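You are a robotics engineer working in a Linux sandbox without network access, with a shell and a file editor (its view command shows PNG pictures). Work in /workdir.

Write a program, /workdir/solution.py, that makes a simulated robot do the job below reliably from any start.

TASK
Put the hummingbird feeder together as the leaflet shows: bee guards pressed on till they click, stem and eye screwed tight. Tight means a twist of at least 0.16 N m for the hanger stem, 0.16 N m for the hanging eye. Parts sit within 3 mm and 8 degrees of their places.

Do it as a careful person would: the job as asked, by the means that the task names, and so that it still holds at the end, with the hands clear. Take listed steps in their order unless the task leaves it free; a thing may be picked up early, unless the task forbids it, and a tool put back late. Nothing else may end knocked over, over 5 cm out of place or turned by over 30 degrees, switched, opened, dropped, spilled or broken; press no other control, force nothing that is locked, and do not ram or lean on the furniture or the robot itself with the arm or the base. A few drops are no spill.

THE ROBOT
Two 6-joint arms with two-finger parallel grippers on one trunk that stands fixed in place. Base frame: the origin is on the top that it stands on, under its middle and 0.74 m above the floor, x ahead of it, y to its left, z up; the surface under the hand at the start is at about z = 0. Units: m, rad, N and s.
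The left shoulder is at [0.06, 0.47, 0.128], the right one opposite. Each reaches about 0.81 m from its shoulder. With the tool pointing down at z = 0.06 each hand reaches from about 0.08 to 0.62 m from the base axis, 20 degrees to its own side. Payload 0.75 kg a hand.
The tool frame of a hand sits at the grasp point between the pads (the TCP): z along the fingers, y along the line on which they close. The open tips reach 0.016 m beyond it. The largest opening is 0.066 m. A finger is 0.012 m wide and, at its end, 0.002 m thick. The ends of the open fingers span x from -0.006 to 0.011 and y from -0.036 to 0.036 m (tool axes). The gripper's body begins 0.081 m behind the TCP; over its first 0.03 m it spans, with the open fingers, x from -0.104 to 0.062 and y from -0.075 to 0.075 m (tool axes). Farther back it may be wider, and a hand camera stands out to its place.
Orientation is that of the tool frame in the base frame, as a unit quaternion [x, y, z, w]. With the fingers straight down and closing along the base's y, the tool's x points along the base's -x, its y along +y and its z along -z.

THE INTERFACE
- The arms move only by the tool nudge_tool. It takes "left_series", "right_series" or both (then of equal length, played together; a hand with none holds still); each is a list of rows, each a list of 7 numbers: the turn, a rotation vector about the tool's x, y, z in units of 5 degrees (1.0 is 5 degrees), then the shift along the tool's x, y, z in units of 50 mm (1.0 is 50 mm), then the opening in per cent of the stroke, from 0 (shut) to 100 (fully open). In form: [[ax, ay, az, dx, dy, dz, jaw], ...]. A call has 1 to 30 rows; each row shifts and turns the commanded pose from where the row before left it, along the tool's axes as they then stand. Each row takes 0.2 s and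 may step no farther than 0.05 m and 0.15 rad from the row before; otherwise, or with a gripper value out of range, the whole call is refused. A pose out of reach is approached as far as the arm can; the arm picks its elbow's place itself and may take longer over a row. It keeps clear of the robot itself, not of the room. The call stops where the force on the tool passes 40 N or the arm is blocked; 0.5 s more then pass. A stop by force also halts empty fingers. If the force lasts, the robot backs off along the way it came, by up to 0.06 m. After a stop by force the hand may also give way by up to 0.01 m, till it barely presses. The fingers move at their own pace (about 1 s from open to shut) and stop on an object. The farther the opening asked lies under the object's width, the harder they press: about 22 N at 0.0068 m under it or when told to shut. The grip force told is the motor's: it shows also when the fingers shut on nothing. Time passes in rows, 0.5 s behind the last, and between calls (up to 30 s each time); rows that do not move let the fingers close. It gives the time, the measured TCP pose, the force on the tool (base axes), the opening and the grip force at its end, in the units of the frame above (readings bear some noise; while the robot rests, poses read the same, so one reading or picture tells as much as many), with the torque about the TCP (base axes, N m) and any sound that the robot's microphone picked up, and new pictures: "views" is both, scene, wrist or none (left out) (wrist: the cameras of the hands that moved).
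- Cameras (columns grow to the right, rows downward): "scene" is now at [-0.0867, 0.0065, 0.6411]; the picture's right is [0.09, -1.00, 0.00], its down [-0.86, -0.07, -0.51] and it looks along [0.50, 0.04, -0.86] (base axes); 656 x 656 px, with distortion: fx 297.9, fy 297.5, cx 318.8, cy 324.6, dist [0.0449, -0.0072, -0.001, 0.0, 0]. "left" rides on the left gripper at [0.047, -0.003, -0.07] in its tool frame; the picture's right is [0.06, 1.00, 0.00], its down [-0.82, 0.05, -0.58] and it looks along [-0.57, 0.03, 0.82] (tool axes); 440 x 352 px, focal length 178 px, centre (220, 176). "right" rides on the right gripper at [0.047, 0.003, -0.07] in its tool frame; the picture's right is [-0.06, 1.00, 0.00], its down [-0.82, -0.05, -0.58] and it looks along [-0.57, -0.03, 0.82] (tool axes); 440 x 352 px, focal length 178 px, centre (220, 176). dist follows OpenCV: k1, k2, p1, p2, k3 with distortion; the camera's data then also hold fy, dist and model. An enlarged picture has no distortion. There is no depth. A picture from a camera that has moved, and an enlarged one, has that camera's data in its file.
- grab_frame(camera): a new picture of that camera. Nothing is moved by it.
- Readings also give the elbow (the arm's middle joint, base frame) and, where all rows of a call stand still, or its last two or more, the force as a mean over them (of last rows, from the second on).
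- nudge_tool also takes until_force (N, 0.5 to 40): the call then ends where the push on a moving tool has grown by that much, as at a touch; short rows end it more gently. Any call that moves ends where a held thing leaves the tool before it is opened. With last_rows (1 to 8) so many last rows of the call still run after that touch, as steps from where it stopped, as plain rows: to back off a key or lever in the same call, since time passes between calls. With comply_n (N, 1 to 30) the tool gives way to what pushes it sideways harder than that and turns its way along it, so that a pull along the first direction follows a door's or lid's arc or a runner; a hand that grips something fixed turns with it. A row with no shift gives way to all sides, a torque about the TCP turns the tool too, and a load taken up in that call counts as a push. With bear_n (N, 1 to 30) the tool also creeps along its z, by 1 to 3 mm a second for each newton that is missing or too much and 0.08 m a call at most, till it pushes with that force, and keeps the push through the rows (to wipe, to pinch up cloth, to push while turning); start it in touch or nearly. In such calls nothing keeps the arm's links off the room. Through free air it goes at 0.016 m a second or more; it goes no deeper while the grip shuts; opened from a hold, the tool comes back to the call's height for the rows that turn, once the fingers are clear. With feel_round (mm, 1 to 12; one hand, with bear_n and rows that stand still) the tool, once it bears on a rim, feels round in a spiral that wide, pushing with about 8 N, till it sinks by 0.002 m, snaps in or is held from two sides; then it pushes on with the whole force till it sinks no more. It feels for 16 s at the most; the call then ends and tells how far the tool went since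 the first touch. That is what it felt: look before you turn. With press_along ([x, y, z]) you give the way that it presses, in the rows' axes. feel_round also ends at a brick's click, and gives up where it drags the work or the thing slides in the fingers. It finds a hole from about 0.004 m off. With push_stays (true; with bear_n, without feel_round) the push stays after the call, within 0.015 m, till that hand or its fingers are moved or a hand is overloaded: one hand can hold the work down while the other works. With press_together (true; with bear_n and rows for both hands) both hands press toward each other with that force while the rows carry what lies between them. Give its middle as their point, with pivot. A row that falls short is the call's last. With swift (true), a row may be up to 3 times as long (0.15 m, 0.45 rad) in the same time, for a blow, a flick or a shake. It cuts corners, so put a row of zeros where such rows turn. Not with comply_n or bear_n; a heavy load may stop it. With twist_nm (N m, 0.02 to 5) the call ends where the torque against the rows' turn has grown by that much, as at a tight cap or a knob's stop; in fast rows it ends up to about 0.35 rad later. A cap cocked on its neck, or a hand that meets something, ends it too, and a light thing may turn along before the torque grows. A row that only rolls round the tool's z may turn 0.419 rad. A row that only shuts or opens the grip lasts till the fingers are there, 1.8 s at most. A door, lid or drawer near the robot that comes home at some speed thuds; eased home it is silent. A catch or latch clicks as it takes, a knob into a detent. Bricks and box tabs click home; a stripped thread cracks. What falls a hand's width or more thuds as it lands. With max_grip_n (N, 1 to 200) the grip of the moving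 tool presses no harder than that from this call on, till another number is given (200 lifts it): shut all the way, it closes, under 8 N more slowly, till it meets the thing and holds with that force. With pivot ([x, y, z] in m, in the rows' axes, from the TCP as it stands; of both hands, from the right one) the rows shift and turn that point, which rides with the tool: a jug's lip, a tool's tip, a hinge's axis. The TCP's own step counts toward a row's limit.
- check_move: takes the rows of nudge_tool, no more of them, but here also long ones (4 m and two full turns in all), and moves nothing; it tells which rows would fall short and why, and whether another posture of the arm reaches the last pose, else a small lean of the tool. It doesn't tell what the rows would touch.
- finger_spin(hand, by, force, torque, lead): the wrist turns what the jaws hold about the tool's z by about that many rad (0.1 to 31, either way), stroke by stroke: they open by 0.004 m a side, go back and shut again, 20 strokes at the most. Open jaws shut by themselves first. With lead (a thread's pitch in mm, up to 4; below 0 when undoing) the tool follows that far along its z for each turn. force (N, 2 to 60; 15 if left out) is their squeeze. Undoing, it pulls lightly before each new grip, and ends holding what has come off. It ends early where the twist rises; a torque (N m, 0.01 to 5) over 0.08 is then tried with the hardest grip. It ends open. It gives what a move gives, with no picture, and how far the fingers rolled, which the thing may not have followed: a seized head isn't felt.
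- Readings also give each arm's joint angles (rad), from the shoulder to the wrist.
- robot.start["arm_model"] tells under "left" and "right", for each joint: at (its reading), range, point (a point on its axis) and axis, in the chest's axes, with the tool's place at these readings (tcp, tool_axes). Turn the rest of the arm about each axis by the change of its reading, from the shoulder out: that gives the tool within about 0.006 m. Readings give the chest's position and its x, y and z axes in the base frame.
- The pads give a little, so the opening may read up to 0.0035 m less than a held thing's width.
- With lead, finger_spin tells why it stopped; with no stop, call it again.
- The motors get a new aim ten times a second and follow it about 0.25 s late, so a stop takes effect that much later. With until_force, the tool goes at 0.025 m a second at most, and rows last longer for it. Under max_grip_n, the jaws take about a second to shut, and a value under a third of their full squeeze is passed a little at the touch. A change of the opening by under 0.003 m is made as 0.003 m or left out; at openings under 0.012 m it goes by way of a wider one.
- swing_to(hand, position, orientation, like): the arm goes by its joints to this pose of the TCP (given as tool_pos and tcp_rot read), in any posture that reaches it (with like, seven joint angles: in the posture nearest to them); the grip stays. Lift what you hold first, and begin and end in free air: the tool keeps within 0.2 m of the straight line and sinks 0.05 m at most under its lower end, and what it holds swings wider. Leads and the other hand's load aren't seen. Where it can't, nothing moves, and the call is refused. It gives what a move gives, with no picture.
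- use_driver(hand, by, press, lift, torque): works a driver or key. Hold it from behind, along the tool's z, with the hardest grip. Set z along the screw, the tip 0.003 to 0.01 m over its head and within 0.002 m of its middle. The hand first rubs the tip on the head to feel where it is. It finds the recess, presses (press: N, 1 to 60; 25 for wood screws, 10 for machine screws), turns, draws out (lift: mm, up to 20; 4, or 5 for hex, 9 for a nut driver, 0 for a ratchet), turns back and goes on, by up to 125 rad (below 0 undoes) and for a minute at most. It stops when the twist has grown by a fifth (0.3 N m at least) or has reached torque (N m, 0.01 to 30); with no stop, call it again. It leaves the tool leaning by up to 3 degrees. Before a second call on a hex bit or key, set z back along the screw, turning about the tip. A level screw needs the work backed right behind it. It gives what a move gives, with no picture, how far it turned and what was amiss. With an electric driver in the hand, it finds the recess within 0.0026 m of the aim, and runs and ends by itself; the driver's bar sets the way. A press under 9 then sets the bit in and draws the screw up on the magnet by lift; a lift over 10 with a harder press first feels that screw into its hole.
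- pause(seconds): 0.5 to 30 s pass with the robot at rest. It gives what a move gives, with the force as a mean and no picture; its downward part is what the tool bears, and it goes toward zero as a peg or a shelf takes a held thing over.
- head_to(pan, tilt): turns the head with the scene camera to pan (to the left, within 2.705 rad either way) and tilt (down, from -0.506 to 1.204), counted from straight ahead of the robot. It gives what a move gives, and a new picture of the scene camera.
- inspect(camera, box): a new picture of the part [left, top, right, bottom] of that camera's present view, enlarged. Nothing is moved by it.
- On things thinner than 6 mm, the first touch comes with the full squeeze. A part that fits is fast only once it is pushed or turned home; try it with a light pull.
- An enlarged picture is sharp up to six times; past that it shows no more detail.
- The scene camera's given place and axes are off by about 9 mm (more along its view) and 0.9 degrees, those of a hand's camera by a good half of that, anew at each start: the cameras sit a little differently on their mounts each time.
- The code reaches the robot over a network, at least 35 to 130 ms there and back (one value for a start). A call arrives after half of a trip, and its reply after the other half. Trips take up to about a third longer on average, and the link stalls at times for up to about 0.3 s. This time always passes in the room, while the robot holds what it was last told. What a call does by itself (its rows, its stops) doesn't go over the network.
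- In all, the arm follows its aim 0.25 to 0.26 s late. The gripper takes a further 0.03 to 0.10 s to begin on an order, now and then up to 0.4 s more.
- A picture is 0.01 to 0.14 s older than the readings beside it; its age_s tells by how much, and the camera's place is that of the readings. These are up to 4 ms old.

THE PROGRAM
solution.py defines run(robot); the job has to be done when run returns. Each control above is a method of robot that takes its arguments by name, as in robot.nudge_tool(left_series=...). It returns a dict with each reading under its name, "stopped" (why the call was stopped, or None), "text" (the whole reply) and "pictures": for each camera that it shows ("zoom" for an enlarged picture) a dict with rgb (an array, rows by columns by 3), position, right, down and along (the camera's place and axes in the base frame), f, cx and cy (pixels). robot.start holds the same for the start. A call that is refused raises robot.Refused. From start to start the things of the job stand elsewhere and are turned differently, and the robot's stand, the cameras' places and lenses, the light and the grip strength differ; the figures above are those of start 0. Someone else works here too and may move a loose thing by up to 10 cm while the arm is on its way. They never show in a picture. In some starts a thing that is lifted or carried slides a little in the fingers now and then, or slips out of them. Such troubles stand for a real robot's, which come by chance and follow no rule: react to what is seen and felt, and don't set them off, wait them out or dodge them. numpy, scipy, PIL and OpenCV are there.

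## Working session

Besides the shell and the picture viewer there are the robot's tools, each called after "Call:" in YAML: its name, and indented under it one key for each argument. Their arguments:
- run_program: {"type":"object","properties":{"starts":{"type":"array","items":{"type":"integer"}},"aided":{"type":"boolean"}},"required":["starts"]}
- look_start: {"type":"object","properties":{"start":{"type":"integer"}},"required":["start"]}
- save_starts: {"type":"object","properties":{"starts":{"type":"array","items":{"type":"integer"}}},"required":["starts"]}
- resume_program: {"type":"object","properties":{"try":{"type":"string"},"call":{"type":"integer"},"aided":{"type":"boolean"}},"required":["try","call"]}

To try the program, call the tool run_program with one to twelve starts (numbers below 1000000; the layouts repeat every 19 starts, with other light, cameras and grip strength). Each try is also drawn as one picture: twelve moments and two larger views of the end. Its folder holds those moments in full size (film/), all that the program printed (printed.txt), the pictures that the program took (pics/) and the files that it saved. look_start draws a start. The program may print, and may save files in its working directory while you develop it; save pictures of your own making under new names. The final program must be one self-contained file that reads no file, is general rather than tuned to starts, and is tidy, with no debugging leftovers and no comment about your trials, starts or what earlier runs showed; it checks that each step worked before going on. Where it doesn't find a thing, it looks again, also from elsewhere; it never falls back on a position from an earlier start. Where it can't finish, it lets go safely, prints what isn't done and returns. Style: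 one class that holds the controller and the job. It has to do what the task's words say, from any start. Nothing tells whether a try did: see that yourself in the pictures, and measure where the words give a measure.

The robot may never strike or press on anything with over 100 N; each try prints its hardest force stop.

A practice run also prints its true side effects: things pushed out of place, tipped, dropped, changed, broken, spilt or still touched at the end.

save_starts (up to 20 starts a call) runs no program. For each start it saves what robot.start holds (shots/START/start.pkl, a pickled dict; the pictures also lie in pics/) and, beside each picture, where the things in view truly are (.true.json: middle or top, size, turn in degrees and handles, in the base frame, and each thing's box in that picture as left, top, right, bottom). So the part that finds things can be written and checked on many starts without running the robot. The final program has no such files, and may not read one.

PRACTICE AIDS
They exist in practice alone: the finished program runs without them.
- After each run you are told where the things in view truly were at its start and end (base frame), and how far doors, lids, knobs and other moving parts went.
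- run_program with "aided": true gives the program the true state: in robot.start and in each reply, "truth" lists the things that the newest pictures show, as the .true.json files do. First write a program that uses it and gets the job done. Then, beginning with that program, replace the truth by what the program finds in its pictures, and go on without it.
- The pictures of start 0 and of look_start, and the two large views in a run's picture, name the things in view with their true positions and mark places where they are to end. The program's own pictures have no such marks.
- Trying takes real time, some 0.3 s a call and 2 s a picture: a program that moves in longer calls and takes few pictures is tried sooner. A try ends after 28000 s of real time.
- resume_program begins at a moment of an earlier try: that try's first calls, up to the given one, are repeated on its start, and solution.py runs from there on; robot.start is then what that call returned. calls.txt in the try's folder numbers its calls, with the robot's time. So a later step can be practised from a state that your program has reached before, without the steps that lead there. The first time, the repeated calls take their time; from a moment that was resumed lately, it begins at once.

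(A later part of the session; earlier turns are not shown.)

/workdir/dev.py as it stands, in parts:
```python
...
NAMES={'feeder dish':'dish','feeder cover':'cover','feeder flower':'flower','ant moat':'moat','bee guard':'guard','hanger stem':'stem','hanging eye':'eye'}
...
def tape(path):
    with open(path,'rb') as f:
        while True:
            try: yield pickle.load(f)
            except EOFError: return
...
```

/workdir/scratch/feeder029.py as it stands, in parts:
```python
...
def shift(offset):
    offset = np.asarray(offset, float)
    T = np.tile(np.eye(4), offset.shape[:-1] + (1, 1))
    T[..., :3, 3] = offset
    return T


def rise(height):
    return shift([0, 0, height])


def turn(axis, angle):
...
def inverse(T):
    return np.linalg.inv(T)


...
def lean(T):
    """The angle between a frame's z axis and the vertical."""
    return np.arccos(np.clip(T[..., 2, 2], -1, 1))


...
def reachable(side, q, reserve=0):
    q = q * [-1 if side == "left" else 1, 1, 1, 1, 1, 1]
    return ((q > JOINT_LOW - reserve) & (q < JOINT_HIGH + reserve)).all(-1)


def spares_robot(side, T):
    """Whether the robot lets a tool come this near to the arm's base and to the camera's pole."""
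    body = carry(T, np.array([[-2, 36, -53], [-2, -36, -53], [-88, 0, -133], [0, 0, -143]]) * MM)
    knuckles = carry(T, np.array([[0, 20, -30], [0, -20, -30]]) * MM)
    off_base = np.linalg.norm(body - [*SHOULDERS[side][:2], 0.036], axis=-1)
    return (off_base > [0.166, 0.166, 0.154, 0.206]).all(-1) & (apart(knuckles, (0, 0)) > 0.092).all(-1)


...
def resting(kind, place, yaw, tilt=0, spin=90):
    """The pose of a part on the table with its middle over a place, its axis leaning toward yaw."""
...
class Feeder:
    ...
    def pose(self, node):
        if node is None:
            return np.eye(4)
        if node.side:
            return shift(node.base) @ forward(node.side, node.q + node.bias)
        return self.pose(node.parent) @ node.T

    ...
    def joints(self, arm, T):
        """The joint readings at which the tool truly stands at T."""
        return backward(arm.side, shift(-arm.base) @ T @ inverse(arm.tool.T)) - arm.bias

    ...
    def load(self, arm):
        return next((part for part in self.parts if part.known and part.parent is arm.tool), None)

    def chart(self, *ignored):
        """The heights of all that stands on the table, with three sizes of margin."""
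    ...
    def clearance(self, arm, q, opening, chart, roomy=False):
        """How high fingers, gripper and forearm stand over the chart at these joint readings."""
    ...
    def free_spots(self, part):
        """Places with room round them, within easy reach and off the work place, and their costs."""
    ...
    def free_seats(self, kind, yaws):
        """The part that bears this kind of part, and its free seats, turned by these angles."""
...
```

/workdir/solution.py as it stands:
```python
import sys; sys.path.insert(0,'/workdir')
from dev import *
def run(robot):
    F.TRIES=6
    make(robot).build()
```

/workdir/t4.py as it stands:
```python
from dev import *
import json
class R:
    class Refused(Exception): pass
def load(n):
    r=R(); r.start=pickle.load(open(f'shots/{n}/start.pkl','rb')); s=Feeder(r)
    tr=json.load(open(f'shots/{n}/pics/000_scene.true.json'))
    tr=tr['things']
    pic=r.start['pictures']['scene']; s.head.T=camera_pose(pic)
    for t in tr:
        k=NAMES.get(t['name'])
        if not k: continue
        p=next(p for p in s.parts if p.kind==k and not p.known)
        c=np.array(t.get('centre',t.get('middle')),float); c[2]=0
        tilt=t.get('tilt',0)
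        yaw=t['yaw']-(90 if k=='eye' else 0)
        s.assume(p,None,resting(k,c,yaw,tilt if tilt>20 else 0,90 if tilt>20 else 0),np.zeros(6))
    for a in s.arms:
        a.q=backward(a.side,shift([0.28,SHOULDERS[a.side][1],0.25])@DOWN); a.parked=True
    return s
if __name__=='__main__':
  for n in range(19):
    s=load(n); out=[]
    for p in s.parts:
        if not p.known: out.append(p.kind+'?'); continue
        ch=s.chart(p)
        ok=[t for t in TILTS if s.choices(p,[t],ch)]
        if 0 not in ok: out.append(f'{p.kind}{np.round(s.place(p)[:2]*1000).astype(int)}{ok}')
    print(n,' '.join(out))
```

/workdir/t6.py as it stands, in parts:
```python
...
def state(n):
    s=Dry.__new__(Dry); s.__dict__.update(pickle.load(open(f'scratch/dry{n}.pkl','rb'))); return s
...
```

View /workdir/v/a.png

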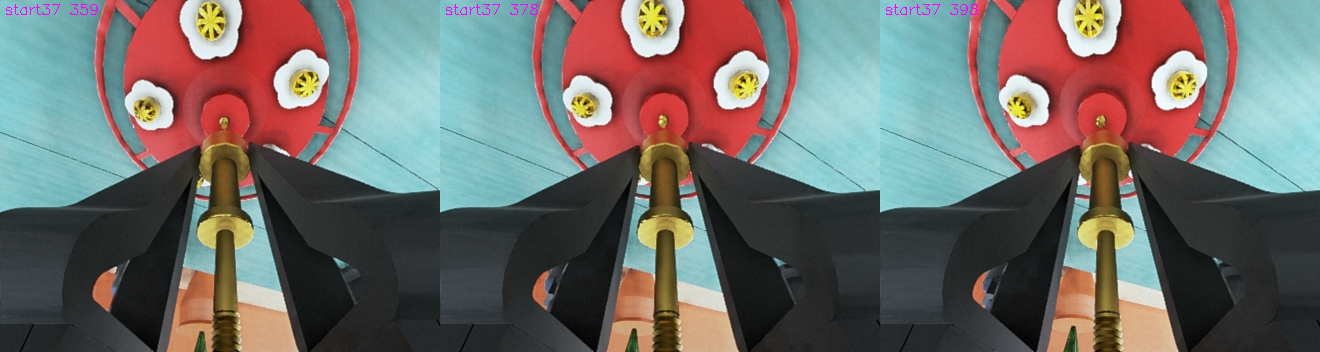

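```bash
cd /workdir && cat > t25.py <<'E'
from dev import *
import glob,re
for run in sys.argv[1].split(','):
    run='runs/'+run
    L=open(run+'/dev.txt').read()
    for kind,base in (('stem','dish'),('eye','stem')):
        spans=[(int(m[1])-int(m[3]),int(m[1]),m[2]) for m in re.finditer(r'\[(\d+) \d+s\] enter %s\d+ (\w+) .*calls (\d+)'%kind,L)]
        out={sp:[] for sp in spans}
        for name,kw,r,n in tape(run+'/tape.pkl'):
            for sp in spans:
                if sp[0]<n<=sp[1] and name=='nudge_tool':
                    rows=kw.get('left_series') or kw.get('right_series')
                    T={NAMES.get(t['name']):t for t in r['truth']}
                    if len(rows)==4 and sum(x[5] for x in rows)>0.1 and kind in T and base in T:
                        d=(np.array(T[kind]['centre'])-T[base]['centre'])*1000
                        out[sp].append('(%d,%d z%d t%d)'%(*np.round(d[:2]),round(T[kind]['centre'][2]*1000),T[kind]['tilt']))
        for sp in spans: print(run[5:],kind,sp[1],sp[2],' '.join(out[sp]))
E
python3 t25.py 029_start37,029_start38,029_start39,029_start21,029_start28,029_start30,029_start33,029_start34,029_start42,029_start43
```

```text
029_start37 stem 376 False (-1,-2 z108 t2) (-1,-1 z108 t2) (0,-1 z108 t2) (-1,-1 z108 t2) (1,-2 z108 t3)
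029_start37 stem 396 False (-1,-2 z108 t3) (-1,-2 z108 t3) (0,-1 z108 t3) (1,-2 z108 t4) (-1,0 z108 t2)
029_start37 stem 414 False (-1,-2 z108 t2) (-2,-2 z108 t3) (0,-1 z108 t3) (-1,0 z108 t3) (1,-1 z108 t4)
029_start37 stem 431 False (-1,-3 z108 t1) (-2,-2 z108 t2) (-1,-1 z108 t2) (-2,-3 z108 t3) (1,-3 z108 t2)
029_start37 stem 476 False (-1,-2 z108 t2) (-1,-2 z108 t3) (0,-1 z108 t2) (-2,-2 z108 t4) (-1,-1 z108 t4)
029_start37 stem 494 False (-1,-3 z108 t2) (-1,-2 z108 t2) (0,-1 z108 t2) (-1,-1 z108 t3) (1,-1 z108 t2)
029_start37 stem 518 False (-1,-2 z108 t1) (0,-2 z108 t1) (0,-2 z108 t2) (-2,-3 z108 t3) (-1,0 z108 t2)
029_start37 stem 536 False (0,-2 z108 t2) (-2,-2 z108 t2) (0,-1 z108 t2) (-2,-3 z108 t3) (-1,-1 z108 t2)
029_start37 stem 590 False (-1,-3 z108 t2) (0,-1 z108 t2) (0,-1 z108 t2) (1,-3 z108 t3) (-1,-1 z108 t2)
029_start37 stem 615 False (0,-3 z108 t2) (-1,-2 z108 t3) (0,-3 z108 t3) (0,-2 z108 t2) (0,-3 z108 t3)
029_start37 stem 630 False (-1,-2 z108 t2) (0,-2 z108 t3) (1,-1 z108 t3) (0,-2 z108 t4) (0,1 z108 t4)
029_start37 stem 646 False (0,0 z108 t2) (-1,-2 z108 t3) (1,-2 z108 t3) (0,1 z108 t3) (3,0 z108 t3)
029_start37 stem 689 True (0,-1 z108 t2) (0,-1 z108 t3) (1,0 z108 t4) (0,0 z108 t5) (2,4 z104 t6)
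029_start37 eye 976 True (0,0 z159 t1)
029_start38 stem 337 False (1,2 z108 t1) (1,1 z108 t1) (-1,2 z108 t2) (2,1 z108 t2) (0,-1 z108 t3)
029_start38 stem 354 False (0,0 z108 t1) (1,0 z107 t1) (2,1 z108 t3) (2,0 z108 t3) (3,1 z108 t3)
029_start38 stem 377 False (0,2 z108 t1) (0,2 z108 t1) (-1,2 z108 t1) (2,1 z108 t1) (-1,0 z108 t1)
029_start38 stem 390 True (0,2 z108 t1) (1,1 z106 t1)
029_start38 eye 527 True (-2,1 z165 t1) (0,0 z160 t1)
029_start39 stem 378 False (-1,0 z108 t0) (-1,2 z108 t0) (-3,2 z108 t1) (-2,2 z108 t1) (-2,1 z108 t2)
029_start39 stem 389 True (-1,1 z108 t0) (-2,1 z108 t0) (-3,0 z108 t0) (0,0 z104 t1)
029_start39 eye 528 False (-1,1 z165 t1) (-2,-1 z165 t1) (-3,2 z165 t0) (0,1 z164 t1) (0,4 z165 t1)
029_start39 eye 547 False (-2,2 z165 t2) (-1,2 z164 t2) (-2,2 z165 t1) (-2,4 z165 t1) (-2,0 z165 t1)
029_start39 eye 566 False (-2,2 z165 t1) (-3,2 z165 t1) (-2,1 z165 t1) (-3,2 z165 t1) (-1,0 z165 t2)
029_start39 eye 581 True (-2,2 z165 t1) (-3,0 z165 t2) (-2,1 z165 t2) (-1,1 z161 t2)
029_start21 stem 385 True (-1,1 z108 t0) (-1,3 z108 t0) (-2,2 z108 t1) (0,1 z105 t1)
029_start21 eye 557 True (-1,0 z165 t0) (0,1 z163 t0)
029_start28 stem 296 True (2,-1 z108 t0) (1,-1 z108 t0) (1,0 z105 t1)
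029_start28 eye 434 True (1,-2 z165 t1) (1,-1 z162 t1)
029_start30 stem 374 True (1,0 z108 t1) (0,-1 z108 t2) (1,0 z108 t2) (0,1 z105 t1)
029_start30 eye 528 True (1,-1 z160 t1)
029_start33 stem 453 False (-1,2 z108 t0) (0,0 z106 t1) (1,0 z108 t1) (0,-1 z108 t1) (1,0 z108 t1)
029_start33 stem 458 True (0,1 z106 t1)
029_start33 eye 582 True (0,0 z163 t0)
029_start34 stem 353 True (0,1 z105 t1)
029_start34 eye 475 True (-1,0 z162 t1)
029_start42 stem 357 True (0,0 z104 t1)
029_start42 eye 498 True (0,0 z159 t1)
029_start43 stem 469 True (1,2 z108 t1) (1,1 z106 t2)
029_start43 eye 600 True (0,0 z163 t0)
```

```bash
cd /workdir && grep -l "feel_round" runs/*/solution.py runs/*/calls.txt src_old*/* dev0.py scratch/*.py 2>/dev/null; grep -h "feel_round" runs/*/calls.txt | head -5 | cut -c1-300; grep -n "feel_round" -B12 -A12 src_old1/e_fit.py src_old2/e_fit.py src_old3/e_fit.py 2>/dev/null | head -60
```

```text
(no output)
```

```bash
cd /workdir && cat > t26.py <<'E'
from t6 import *
for n in (106,107):
    s=state(n); arm=s.arms[1]; part=s.load(arm); print(part.T, lean(s.pose(part))/DEG, arm.base*1000, arm.bias*1000)
    spots,c=s.free_spots(part); print('spots',len(spots))
    in_hand=part.T; tilt=0
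    spins = np.arange(-90, 270, 2)
    level = (turn(Y, tilt * DEG) @ turn(Z, spins * DEG) @ inverse(in_hand))[:, 2]
    spin = spins[(2 * abs(level[:, 1]) + level[:, 2]).argmin()]
    rests = resting(part.kind, np.zeros(3), np.arange(0, 360, 20), tilt, spin)
    rests = (shift(spots)[:, None] @ rests).reshape(-1, 4, 4); poses=rests@inverse(in_hand)
    q=s.joints(arm,poses); r=reachable(arm.side,q); print('reach',r.sum())
    cl=s.clearance(arm,q[r][:300],STROKE,s.chart()); print(np.round(cl.max(0)*1000,2), spares_robot(arm.side,poses[r]).mean())
    base,seats=s.free_seats('flower',np.arange(-18,342,72)*DEG); P=s.pose(base)@seats@inverse(part.T)
    print(np.round(P[:,:3,3]*1000).astype(int)[::5], s.joints(arm,rise(0.0416)@P)[::5])
E
python3 t26.py; for s in 30 43; do n=$(grep -n "RAISED.*aim" runs/029_start$s/dev.txt | head -1 | cut -d: -f1); sed -n "$((n-14)),$((n+1))p" runs/029_start$s/dev.txt | cut -c1-200; echo; done
```

```text
[[-0.81  0.59 -0.    0.  ]
 [ 0.59  0.81 -0.01 -0.  ]
 [-0.   -0.01 -1.    0.02]
 [ 0.    0.    0.    1.  ]] 0.6483649314230393 [-7.42 -1.86 -2.67] [  5.62  -1.97 -10.14  23.97 -56.89 -47.79]
spots 230
reach 1096
[ -0.61  69.99 184.45] 1.0
[[264  56  49]
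 [320  15  49]] [[ 1.19  0.89  0.62 -0.03  1.71  0.62]
 [ 1.06  0.8   0.79 -0.02  1.63  1.75]]
[[-0.31 -0.95  0.    0.  ]
 [-0.95  0.31  0.01 -0.  ]
 [-0.01 -0.   -1.    0.02]
 [ 0.    0.    0.    1.  ]] 0.4778531989374649 [ 9.27 -0.25  0.59] [-13.31  -4.83   4.38  69.5    3.16   9.52]
spots 275
reach 1915
[ -0.08  70.59 186.  ] 1.0
[[226  47  50]] [[ 1.29  0.72  0.93 -0.07  1.49 -1.84]]
[480 707s]   go r 4 [ 425 -109   28] e [1.7 0.8 2.5] dq [-1  0 -9 -2  3  3] F [0.9, -0.3, 0.8]
[481 708s]   go r 3 [ 425 -108   19] e [1.5 2.2 2.6] dq [ -1   3 -16   4   6   1] F [0.5, 0.3, 0.1]
[483 711s]   go r 5 [ 423 -110   70] e [0.2 0.  1.1] dq [-1  0 -3  1  3  1] F [-1.4, -0.4, 0.1]
[483 711s] relay eye14
[483 711s] pick right eye14 [ 424 -115   15]/142
[484 715s]   go r 11 [ 424 -115   58] e [ 0.6 -0.6  2.2] dq [-1 -6  3  3 -3 -4] F [0.9, 1.9, 0.5]
[485 715s]   obs right z2.9 eye14 True share 0.84/445 d [-0.69 -2.51 -0.89] [-2.2  0.1  7.3] err [-10.7  -1.3  -0.7] tilt 104
[485 715s]   recog eye14 104:0.84/21 0:0.13/0 104:0.84/22 104:0.84/21 now 104 true 104
[486 717s]   go r 5 [ 424 -111   18] e [1.7 1.8 3.5] dq [ 1 -4 -4  2 -3 -1] F [0.1, -2.4, 4.0]
[487 718s]   go r 1 [ 423 -111   19] e [1.5 1.9 3.5] dq [ 1 -4 -1 16 -7  1] F [-0.7, 0.7, 2.9]
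[488 719s]   go r 1 [ 423 -111   19] e [2.1 2.4 5.6] dq [ 2 -7 -7 -5 -2 11] F [0.8, 0.7, 3.2]
[489 720s]   go r 1 [ 423 -110   19] e [1.9 2.7 7. ] dq [ 1 -9 -7  3  3  5] F [-1.0, -0.1, 5.6]
[490 721s]   go r 1 [ 423 -110   20] e [2.1 3.4 9.3] dq [  2 -13  -8   0   3   1] F [-2.3, -0.6, 7.5]
[490 721s]   grip eye14 w 49.9 N 0.0
[490 721s] pick RAISED RuntimeError("the hand hasn't got to its aim") 
[490 721s] FREE HANDS

right_elbow: [-0.0128, -0.475, 0.425]
left joints allow a turn about the tool's z of: [1.222, -4.712]
chest position: [-0.0, 0.0001, 0.1281]
chest axes: [[1.0, 0.0, 0.0], [0.0, 1.0, 0.0], [0.0, 0.0, 1.0]]
head pan, tilt: [0.002, 1.049]
[108 181s]   go l 3 [267 -42  38] e [-1.5 -3.1 22.8] dq [  6 -46 -14 -60  13  44] F [1.2, -1.0, -0.9]
[109 182s]   REACH 1.658, 0.056]
right_elbow: [-0.0129, -0.474, 0.4249]
left joints allow a turn about the tool's z of: [1.222, -4.712]
chest position: [-0.0, 0.0001, 0.1281]
chest axes: [[1.0, 0.0, 0.0], [0.0, 1.0, 0.0], [0.0, 0.0, 1.0]]
head pan, tilt: [0.002, 1.049]
[110 183s]   go l 3 [267 -42  38] e [-1.4 -3.4 22.9] dq [  5 -46 -13 -57  11  41] F [-0.4, -1.6, -0.5]
[110 183s]   grip eye14 w 50.0 N 0.1
[110 183s] pick RAISED RuntimeError("the hand hasn't got to its aim") 
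[110 183s] FREE HANDS
```

```bash
cd /workdir && wc -l src/*.py && cat src/a_geometry.py
```

```text
  303 src/a_geometry.py
  233 src/b_vision.py
  680 src/c_class.py
  162 src/d_job.py
  271 src/e_fit.py
  125 src/f_steps.py
 1774 total
"""Puts the hummingbird feeder together as its leaflet shows.

The parts are found by their colour and outline.  One Kalman filter holds the poses of all parts
and the errors of the cameras and arms, and every picture refines it.  Grasps and paths are planned
on a height map of the table, and each step is checked by sight and feel before the next begins.
"""
from contextlib import suppress
from itertools import islice, product
from types import SimpleNamespace as Record

import cv2
import numpy as np
from scipy.spatial.distance import cdist
from scipy.spatial.transform import Rotation

MM = 0.001
DEG = np.pi / 180
X, Y, Z = 0, 1, 2


def require(condition, trouble):
    if not condition:
        raise RuntimeError(trouble)


# ---------------------------------------------------------------- rigid motions (4 x 4, stackable)

def shift(offset):
    offset = np.asarray(offset, float)
    T = np.tile(np.eye(4), offset.shape[:-1] + (1, 1))
    T[..., :3, 3] = offset
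    return T


def rise(height):
    return shift([0, 0, height])


def turn(axis, angle):
    angle = np.asarray(angle, float)
    T = np.tile(np.eye(4), angle.shape + (1, 1))
    a, b = (axis + 1) % 3, (axis + 2) % 3
    T[..., a, a] = T[..., b, b] = np.cos(angle)
    T[..., b, a], T[..., a, b] = np.sin(angle), -np.sin(angle)
    return T


def inverse(T):
    return np.linalg.inv(T)


def step(twist):
    """The motion of a shift (first three numbers) and a rotation vector (last three)."""
    T = shift(twist[:3])
    T[:3, :3] = Rotation.from_rotvec(twist[3:]).as_matrix()
    return T


def gap(A, B):
    """The twist that leads from A to B, in A's axes."""
    D = inverse(A) @ B
    return np.concatenate([D[..., :3, 3], Rotation.from_matrix(D[..., :3, :3]).as_rotvec()], -1)


def adjoint(T):
    R = T[:3, :3]
    return np.block([[R, np.cross(T[:3, 3], R.T).T], [np.zeros((3, 3)), R]])


def carry(T, points):
    return points @ np.swapaxes(T[..., :3, :3], -1, -2) + T[..., None, :3, 3]


def spread(T, sigma):
    """The covariance, in T's axes, of errors that are given along the base axes."""
    A = np.kron(np.eye(2), T[:3, :3].T)
    return A @ np.diag(np.square(sigma)) @ A.T


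def heading(vector):
    return np.arctan2(vector[..., 1], vector[..., 0])


def lean(T):
    """The angle between a frame's z axis and the vertical."""
    return np.arccos(np.clip(T[..., 2, 2], -1, 1))


def apart(a, b):
    """The distance of two places, seen from above."""
    return np.linalg.norm(np.asarray(a)[..., :2] - np.asarray(b)[..., :2], axis=-1)


def wrap(angle, period=2 * np.pi):
    return (angle + period / 2) % period - period / 2


# ---------------------------------------------------------------- the arms

SHOULDERS = {"left": (0.06, 0.47, 0.128), "right": (0.06, -0.47, 0.128)}
UPPER_ARM, FOREARM, HAND = (0.06, 0, 0.3), 0.3, 0.1998
JOINT_AXES = (Z, Y, Y, X, Y, X)
JOINT_LOW = np.array([-1.1, -1.7, 0.55, -2.6, 0.25, -2.9])  # of the right arm; the left one mirrors it
JOINT_HIGH = np.array([1.335, 1.12, 2.9, 2.6, 2.08, 2.9])
RESERVE = np.array([0.008, 0.08, 0.2, 0.08, 0.08, 0.08])  # beyond these limits, for getting out of a pose
# How far each joint stays behind its aim, in rad: a fixed part, and one for each metre of stretch.
SAG = np.array([[0, 9, -9, 0, 0, 0], [0, -64, 0, 0, 0, 0]]) * 0.001
FRICTION = np.array([[6, 0, 6, 3.5, 3, 5], [0, 24, 0, 0, 0, 0]]) * 0.001
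STIFFNESS = 200.0  # of shoulder and elbow, N m per rad
DOWN = turn(Y, np.pi)
STROKE = 66 * MM
PLAY = 16 * MM  # how much wider than a part the fingers open
PAD_X, TIP_Z = 3 * MM, 16 * MM  # the middle of the fingertips, in the tool frame


def links(side, q):
    """The frames of the six joints and of the tool."""
    offsets = (shift(SHOULDERS[side]), np.eye(4), shift(UPPER_ARM) @ turn(Y, -np.pi / 2),
               shift([FOREARM, 0, 0]), np.eye(4), np.eye(4))
    frames, T = [], np.eye(4)
    for j, (offset, axis) in enumerate(zip(offsets, JOINT_AXES)):
        T = T @ offset @ turn(axis, q[..., j])
        frames.append(T)
    return frames + [T @ turn(Y, np.pi / 2) @ rise(HAND)]


def forward(side, q):
    return links(side, q)[-1]


def backward(side, T):
    """The joint angles for a tool pose, elbow up."""
    wrist = T[..., :3, 3] - HAND * T[..., :3, 2] - SHOULDERS[side]
    upper, crook = np.hypot(UPPER_ARM[0], UPPER_ARM[2]), np.arctan2(UPPER_ARM[0], UPPER_ARM[2])
    span = (wrist ** 2).sum(-1) - upper ** 2 - FOREARM ** 2
    bend = np.arccos(np.clip(span / (2 * upper * FOREARM), -1, 1))
    swing = heading(wrist)
    pitch = (np.arctan2(np.hypot(wrist[..., 0], wrist[..., 1]), wrist[..., 2]) - crook
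             - np.arctan2(FOREARM * np.sin(bend), upper + FOREARM * np.cos(bend)))
    M = turn(Y, np.pi / 2 - pitch - bend - crook) @ turn(Z, -swing) @ T @ turn(Y, -np.pi / 2)
    return np.stack([swing, pitch, bend + crook, np.arctan2(M[..., 1, 0], -M[..., 2, 0]),
                     np.arccos(np.clip(M[..., 0, 0], -1, 1)),
                     np.arctan2(M[..., 0, 1], M[..., 0, 2])], -1)


def reachable(side, q, reserve=0):
    q = q * [-1 if side == "left" else 1, 1, 1, 1, 1, 1]
    return ((q > JOINT_LOW - reserve) & (q < JOINT_HIGH + reserve)).all(-1)


def spares_robot(side, T):
    """Whether the robot lets a tool come this near to the arm's base and to the camera's pole."""
    body = carry(T, np.array([[-2, 36, -53], [-2, -36, -53], [-88, 0, -133], [0, 0, -143]]) * MM)
    knuckles = carry(T, np.array([[0, 20, -30], [0, -20, -30]]) * MM)
    off_base = np.linalg.norm(body - [*SHOULDERS[side][:2], 0.036], axis=-1)
    return (off_base > [0.166, 0.166, 0.154, 0.206]).all(-1) & (apart(knuckles, (0, 0)) > 0.092).all(-1)


def levers(side, q):
    """How a turn of each joint moves the TCP, one joint a row."""
    *frames, tool = links(side, q)
    return np.array([np.cross(T[:3, axis], (tool - T)[:3, 3]) for T, axis in zip(frames, JOINT_AXES)])


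def box_faces(low, high, pitch):
    """Points on the faces of a box given in mm."""
    axes = [np.linspace(a, b, int((b - a) / pitch) + 2) for a, b in zip(low, high)]
    points = np.stack(np.meshgrid(*axes), -1).reshape(-1, 3)
    return points[((points == low) | (points == high)).any(1)] * MM


GRIPPER_PIECES = [box_faces((-28, -75, -112), (32, 75, -81), 18),
                  box_faces((-106, -25, -135), (62, 25, -81), 18),
                  box_faces((30, -20, -81), (62, 20, -60), 18),
                  box_faces((-45, -45, -235), (45, 45, -112), 30)]
GRIPPER_BODY = np.concatenate(GRIPPER_PIECES)
FOREARM_BODY = box_faces((0, -35, -35), (300, 35, 35), 35)
FINGER_SECTIONS = np.array([  # z, least x, greatest x, inner y, outer y
    [16, -2, 8, 0, 2], [-20, -14.5, 15, 3.5, 18.5], [-45, -20, 23, 5, 42], [-81, -22, 24, 0, 42]])


def fingers(width):
    """The cross sections of both fingers: [finger, section, point, xyz]."""
    depth = np.r_[0, 0.15, 0.3, 0.45, 0.6, 0.8, 1, 1.3, 1.6, 2, 2.5, 3]
    z, x0, x1, y0, y1 = (np.interp(depth, range(4), column) * MM for column in FINGER_SECTIONS.T)
    one = np.stack([np.c_[x0 + (x1 - x0) * a, y + width / 2, z]
                    for a in np.linspace(0, 1, 5) for y in (y0, y1)], 1)
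    return np.stack([one, one * [1, -1, 1]])


# ---------------------------------------------------------------- the parts (sizes in mm)

def turned(profile, at=(0, 0), sides=32):
    """The corners of a convex piece with these (radius, height) pairs."""
    a = np.arange(sides) * 2 * np.pi / sides
    return np.concatenate([np.c_[at[0] + r * np.cos(a), at[1] + r * np.sin(a), np.full(sides, z)]
                           for r, z in profile])


def around(piece, count, phase=0):
    return list(carry(turn(Z, phase + np.arange(count) * 2 * np.pi / count), piece))


def hoop(radius, tube, count):
    section = turned([(tube, 0)], (radius, 0), 12)[:, [0, 2, 1]]
    return around(np.r_[section, carry(turn(Z, 2 * np.pi / count), section)], count)


def solid(colour, sharp, rough=()):
    """A shape of convex pieces.  The outline of the rough ones is trusted less."""
    pieces = list(sharp) + list(rough)
    ends = np.cumsum([0] + [len(piece) for piece in pieces])
    points = np.concatenate(pieces) * MM
    low, high = points.min(0), points.max(0)
    return Record(colour=colour, points=points, pieces=[slice(*e) for e in zip(ends, ends[1:])],
                  trust=np.where(np.arange(len(points)) < ends[len(sharp)], 1, 0.15),
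                  middle=(low + high) / 2, radius=(high - low).max() / 2, top=high[2])


PEG_CIRCLE, DECK = 57.8, 3.4  # where the cover's pegs stand
STUD = turned([(2.85, 29), (2.85, 62.2), (1.9, 63.2)], sides=16)
POST = turned([(9.84, 3.6), (9.84, 28.8)])
BOWL = turned([(62, 0), (78.6, 20), (78.9, 29.1)], sides=60)
SHAPES = {
    "dish": solid("warm", [POST, STUD]),
    "bowl": solid("white", [BOWL]),
    "stud": solid("gold", [turned([(2.85, 52.5), (2.85, 62.2), (1.9, 63.2)], sides=16)]),
    "tip": solid("gold", [turned([(2.83, 78.5), (2.83, 86.9), (1.9, 87.9)], sides=16)]),
    "cover": solid(
        "red",
        [turned([(82.8, 0), (82.8, 3.4)], sides=90), turned([(19, 0), (19, 23)])]
        + around(box_faces((80, -2.93, 0), (100.6, 2.93, 3.2), 30) / MM, 5, 36 * DEG),
        around(turned([(3.9, 0), (3.9, 25), (2.5, 28)], (PEG_CIRCLE, 0), 12), 5)
        + [piece + [0, 0, 2.5] for piece in hoop(100.64, 2.85, 40)]),
    "flower": solid(
        "white",
        [turned([(9.59, 0), (9.59, 15)])]
        + around(np.r_[turned([(9.97, 15)], (8.44, 0)), turned([(9.1, 8.07)], (7.9, 0))], 5, 18 * DEG)),
    "guard": solid("gold", [turned([(8.04, 0), (8.04, 9.75), (5.63, 14.7), (1, 16)])]),
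    "moat": solid("red", [turned([(25.9, 0), (25.9, 20.9)], sides=60), turned([(6.5, 1), (6.5, 24)])]),
    "stem": solid("gold", [turned([(12.41, 0), (12.41, 15.7)]), turned([(6.07, 1), (6.07, 54)]),
                           turned([(8.7, 50), (8.7, 54)]),
                           turned([(2.83, 50), (2.83, 86.9), (1.9, 87.9)], sides=16)]),
    "eye": solid("gold", [turned([(10.65, 0), (10.65, 13.3)]), turned([(7.8, 1), (7.8, 17.6)])]
                 + [piece[:, [0, 2, 1]] + [0, 0, 32.68] for piece in hoop(14.37, 2.91, 24)]),
}


def kind_of_part(count, weight, period, grips, topples=(), base=None, seat=None, entry=0, hover=0, threaded=False):
    """weight: in N.  period: the turn about its axis after which a part looks the same (0: round).
    grips: for each lean at which it can rest, (height on the axis, distance from the fingertips, width).
    topples: leans from which it falls upright.  base, seat: where it belongs.
    entry: how far above the seat it meets its peg or rod.  hover: how far above that it is aimed."""
    return Record(**locals())


KINDS = {
    "dish": kind_of_part(1, 2.5, 0, {0: (19, 11, 19.7)}),
    "cover": kind_of_part(1, 1.2, 72, {0: (14, 7, 38)}, (), "dish", (0, 0, 29), 34.2, 16),
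    "flower": kind_of_part(5, 0, 72, {0: (11.5, 9, 35.5), 90: (11.5, 6, 36), 180: (11.5, 2, 35.5)}, (20, 90, 100),
                           "cover", (PEG_CIRCLE, 0, DECK), 24.6, 17),
    "guard": kind_of_part(5, 0, 0, {0: (7, 3.5, 16), 90: (6, 6, 16), 180: (5, 4, 16)}, (15, 25, 95, 105),
                          "cover", (PEG_CIRCLE, 0, 18.4), 9.6, 17),
    "stem": kind_of_part(1, 0.8, 0, {0: (9, 5.5, 24.8), 96: (33, 7, 12.1)}, (), "dish", (0, 0, 52), 11.2, 35, True),
    "moat": kind_of_part(1, 0.2, 0, {0: (13, 8, 51.8), 90: (11, 8, 51.8)}, (20,), "stem", (0, 0, 54), 33.9, 17),
    "eye": kind_of_part(1, 0.3, 180, {0: (8, 4.5, 21.3), 104: (32.7, 4, 34.5)}, (), "stem", (0, 0, 78), 9.9, 35, True),
}


def posture(kind, T):
    """Of the leans at which a part can rest, the nearest to that of T, in degrees."""
    return min(KINDS[kind].grips, key=lambda tilt: abs(tilt * DEG - lean(T)))


def lies(kind, T):
    return posture(kind, T) % 180 > 0


def resting(kind, place, yaw, tilt=0, spin=90):
    """The pose of a part on the table with its middle over a place, its axis leaning toward yaw."""
    T = turn(Z, yaw * DEG) @ turn(Y, tilt * DEG) @ turn(Z, spin * DEG)
    shape = SHAPES[kind]
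    lowest = carry(T, shape.points)[..., 2].min(-1) if tilt else 0
    middle = carry(T, shape.middle[None])[..., 0, :]
    middle[..., 2] = lowest
    return shift(place - middle) @ T


def grasps(kind, T, tilt=0, skew=0):
    """The tool poses that grip a part at T, and the width that they grip.  tilt: about the line on which
    the fingers close.  skew: about the axis of the round piece by which a lying part is taken."""
    height, depth, width = np.array(KINDS[kind].grips[posture(kind, T)]) * MM
    if lies(kind, T):
        yaws = heading(T[:3, 2]) + np.array([0, np.pi])
    else:
        yaws = heading(T[:3, 0]) + np.arange(0, 360, {"flower": 36, "eye": 180}.get(kind, 15)) * DEG
    across = -MM if KINDS[kind].threaded and not lies(kind, T) else -PAD_X  # a screw goes by the wrist's axis
    poses = (shift((T @ rise(height))[:3, 3]) @ turn(Z, yaws) @ turn(Z if kind == "eye" else X, skew * DEG)
             @ DOWN @ turn(Y, tilt * DEG) @ shift([across, 0, depth - TIP_Z]))
    tips = carry(poses, fingers(width + PLAY)[:, 0].reshape(-1, 3))[..., 2].min(-1)
    floor = carry(T, SHAPES[kind].points)[:, 2].min() + 1.5 * MM
    poses[:, 2, 3] += np.maximum(floor - tips, 0)
    return poses, width
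```

```bash
cd /workdir && cat src/d_job.py
```

```text
    # ------------------------------------------------------------ picking up and putting down

    def lift_for(self, part):
        """How far the fingers have to rise from a grip to be clear of the part."""
        return max(0.04, np.ptp(carry(self.pose(part), part.shape.points)[:, 2]) + 0.012)

    def choices(self, part, tilts, chart):
        """For each tilt and arm the handiest grasp of a part, as (cost, arm, tool pose)."""
        found, T = [], self.pose(part)
        for rank, (skew, tilt) in enumerate(product(SKEWS if lies(part.kind, T) else [0], tilts)):
            alike, width = grasps(part.kind, T, tilt, skew)
            for poses in alike[:, None] if lies(part.kind, T) else [alike]:
                for arm in self.arms:
                    stretch = apart(poses[:, :3, 3] - HAND * poses[:, :3, 2], SHOULDERS[arm.side])
                    cost = self.effort(arm, poses) + 40 * np.maximum(stretch - 0.52, 0) + 2 * arm.parked + 3 * rank
                    best = self.cheapest(arm, poses, cost, width + PLAY, chart, lift=self.lift_for(part))
                    if best is not None:
                        found.append((cost[best], arm, poses[best]))
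        return sorted(found, key=lambda choice: choice[0])

    def pick(self, arm, part, grasp):
        """Grips and lifts a part."""
        self.take_turn(arm)
        hold, lift = inverse(self.pose(part)) @ grasp, rise(self.lift_for(part))
        width = grasps(part.kind, self.pose(part))[1]
        arm.opening = STROKE
        self.travel(arm, lift @ grasp, self.chart())
        self.loosen(part, self.on_table(part, self.pose(part), 1.5 * MM, 2 * DEG))
        for _ in range(3):
            self.recognise(self.close_up(arm.camera, part, margin=20 * MM), part)
            grasp = self.pose(part) @ hold
            if apart(self.pose(arm.tool)[:3, 3], grasp[:3, 3]) < 5 * MM:
                break
            self.glide(arm, lift @ grasp)
        arm.opening = width + PLAY
        self.grip(arm, part, grasp, width)
        self.look_at_load(arm)
        self.glide(arm, rise(0.04) @ self.pose(arm.tool), pace=0.6)

    def grip(self, arm, part, grasp, width):
        self.settle(arm, grasp, (1 if KINDS[part.kind].threaded else 1.5) * MM, 1.5 * MM)
        self.confirm(arm, grasp, 5 * MM)
        self.set_jaw(arm, 0)
        if not -5.5 * MM < arm.width - width < 2.5 * MM:
            part.known = part.fitted
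            raise RuntimeError(f"the fingers have missed the {part.kind}")
        self.attach(part, arm.tool)
        part.T = shift([0, -carry(part.T, part.shape.middle[None])[0, 1], 0]) @ part.T
        self.loosen(part, [0.7 * MM, 0.7 * MM, 0.2 * MM, 0.7 * DEG, 0.7 * DEG, 4 * DEG])

    def let_go(self, arm, opening):
        """Takes the push off and opens the fingers."""
        arm.opening = opening
        self.send(arm, [self.aim_for(arm, arm.q)] * 3)

    def look_at_load(self, arm, view=None):
        """Finds the held part in the fingers, also if it has slid in them."""
        part = self.load(arm)
        view = view or self.close_up(arm.camera, part, margin=7 * MM)
        if self.observe(view, part) is False:
            self.loosen(part, [3 * MM] * 3 + [6 * DEG] * 3)
            return self.observe(view, part)
        return True

    def free_spots(self, part):
        """Places with room round them, within easy reach and off the work place, and their costs."""
        taken = self.chart(part).tight > 2 * MM
        room = cv2.distanceTransform((~taken).astype(np.uint8), cv2.DIST_L2, 5) * CELL
        spots, room = MAP_PLACES[::10, ::10].reshape(-1, 2), room[::10, ::10].ravel()
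        reach = np.c_[spots[:, 0], abs(spots[:, 1])] - SHOULDERS["left"][:2]
        stretch, bearing = np.linalg.norm(reach, axis=1), heading(reach)
        need = max(0.04, self.bulk(part).radius + 0.01)
        good = ((room > need) & (abs(stretch - 0.38) < 0.14) & (bearing > -66 * DEG) & (abs(spots[:, 1]) < 0.52)
                & (off_work_place(spots) > WORK_ROOM + 0.01 + need) & (reach[:, 0] > 0))
        cost = (apart(spots, self.place(part)) + 0.5 * apart(spots, WORK_PLACE) + 0.2 * self.whim(len(spots))
                - 6 * np.minimum(room, need + 0.04))
        return np.c_[spots, np.zeros(len(spots))][good], 20 * cost[good]

    def is_handy(self, part, rest, chart):
        """Whether a part that rests so can be taken from straight above or, if it has to be, stood up."""
        poses, width = grasps(part.kind, rest, max(STAND_UP_TILTS) if posture(part.kind, rest) else 0)
        poses = poses[:1] if lies(part.kind, rest) else poses
        return any(self.cheapest(arm, poses, np.zeros(len(poses)), width + 2 * PLAY, chart, lift=0.07) is not None
                   for arm in self.arms)

    def berth(self, arm, part, in_hand, places, tilt, chart):
        """A handy pose at this lean, on one of the places, to which this grip can bring a part; or None."""
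        spots, spot_costs = places
        spins = np.arange(-90, 270, 180 if part.kind == "eye" else 2)
        level = (turn(Y, tilt * DEG) @ turn(Z, spins * DEG) @ inverse(in_hand))[:, 2]
        spin = spins[(2 * abs(level[:, 1]) + level[:, 2]).argmin()]  # the fingers side by side, from above
        rests = resting(part.kind, np.zeros(3), np.arange(0, 360, 20), tilt, spin)
        cost = np.repeat(spot_costs, len(rests))
        rests = (shift(spots)[:, None] @ rests).reshape(-1, 4, 4)
        poses = rests @ inverse(in_hand)
        q = self.joints(arm, poses)
        cost = cost + self.effort(arm, poses) + 2 * abs(q[:, 3]) + 8 * np.maximum(0.8 - q[:, 4], 0)
        cost[poses[:, 2, 2] > -0.2] = np.inf
        found = islice(self.feasible(arm, poses, cost, STROKE, chart, lift=0.05), 200)
        return next((rests[k] for k in found if self.is_handy(part, rests[k], chart)), None)

    def relay(self, part, places=None):
        """Puts a part down on a handier spot: upright, or so that it topples upright, or else as it lies.
        False if there is no way to."""
        places = places or self.free_spots(part)
        chart, tilt, topples = self.chart(part), posture(part.kind, self.pose(part)), KINDS[part.kind].topples
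        raising = self.setbacks < 2 or self.dice.random() < 0.6
        for goal in [goal for goal in (0, *topples) if raising and goal < tilt - 45] + [tilt]:
            for _, arm, grasp in self.choices(part, TILTS if goal == tilt else STAND_UP_TILTS, chart):
                rest = self.berth(arm, part, inverse(grasp) @ self.pose(part), places, goal, chart)
                if rest is not None:
                    self.pick(arm, part, grasp)
                    self.put_down(arm, part, rest)
                    if goal in topples:
                        self.forget(part)
                        self.survey()
                    return True
        return False

    def put_down(self, arm, part, rest):
        self.travel(arm, rise(0.04) @ rest @ inverse(part.T), self.chart())
        self.loosen(part, SLIDE)
        self.look_at_load(arm)
        goal = rest @ inverse(part.T)
        self.glide(arm, rise(6 * MM) @ goal, pace=0.6)
        self.glide(arm, rise(-2.5 * MM) @ goal, pace=0.3)
        require(self.pose(arm.tool)[2, 3] < goal[2, 3] + 7 * MM, f"the {part.kind} doesn't get down to the table")
        rest = shift(np.r_[(self.pose(part) - rest)[:2, 3], 0]) @ rest
        self.assume(part, None, rest, self.on_table(part, rest, 2 * MM, 3 * DEG))
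        self.let_go(arm, arm.width + 24 * MM)
        self.glide(arm, rise(0.05) @ goal, pace=0.6)

    def make_room(self, part):
        """Draws the feeder aside for as long as it takes to move a part that lies close by it."""
        here, there = self.place(self.cover), self.place(part)
        if not self.cover.fitted or apart(here, there) > 0.2:
            return False
        places = WORK_PLACE + np.concatenate([turn(Z, np.arange(12) * 30 * DEG)[:, :3, 0] * way for way in (0.05, 0.09)])
        others = [self.place(other) for other in self.loose_parts() if not other.fitted]
        free = [place for place in places if place[0] > 0.19 and apart(place, there) > apart(here, there) + 0.02
                and apart(place, others).min() > 0.1]
        self.slide_feeder(sorted(free, key=lambda place: -apart(place, there)))
        moved = self.relay(part)
        self.slide_feeder([here])
        return moved

    def fetch(self, kind):
        """Picks up a part of this kind upright, with the fingers straight down.  Gives the arm."""
        for _ in range(8):
            parts = [part for part in self.loose_parts() if part.kind == kind]
            direct = [choice + (part,) for part in parts if posture(kind, self.pose(part)) == 0
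                      for choice in self.choices(part, [0], self.chart(part))]
            if direct:
                _, arm, grasp, part = min(direct, key=lambda choice: choice[0])
                self.pick(arm, part, grasp)
                return arm
            neighbours = [other for other in self.loose_parts() if other.kind != kind and not other.secure
                          and any(apart(self.place(other), self.place(part)) < 0.1 for part in parts)]
            if not (any(map(self.relay, parts + neighbours)) or any(map(self.make_room, parts))):
                break
        raise RuntimeError(f"no {kind} can be gripped")
```

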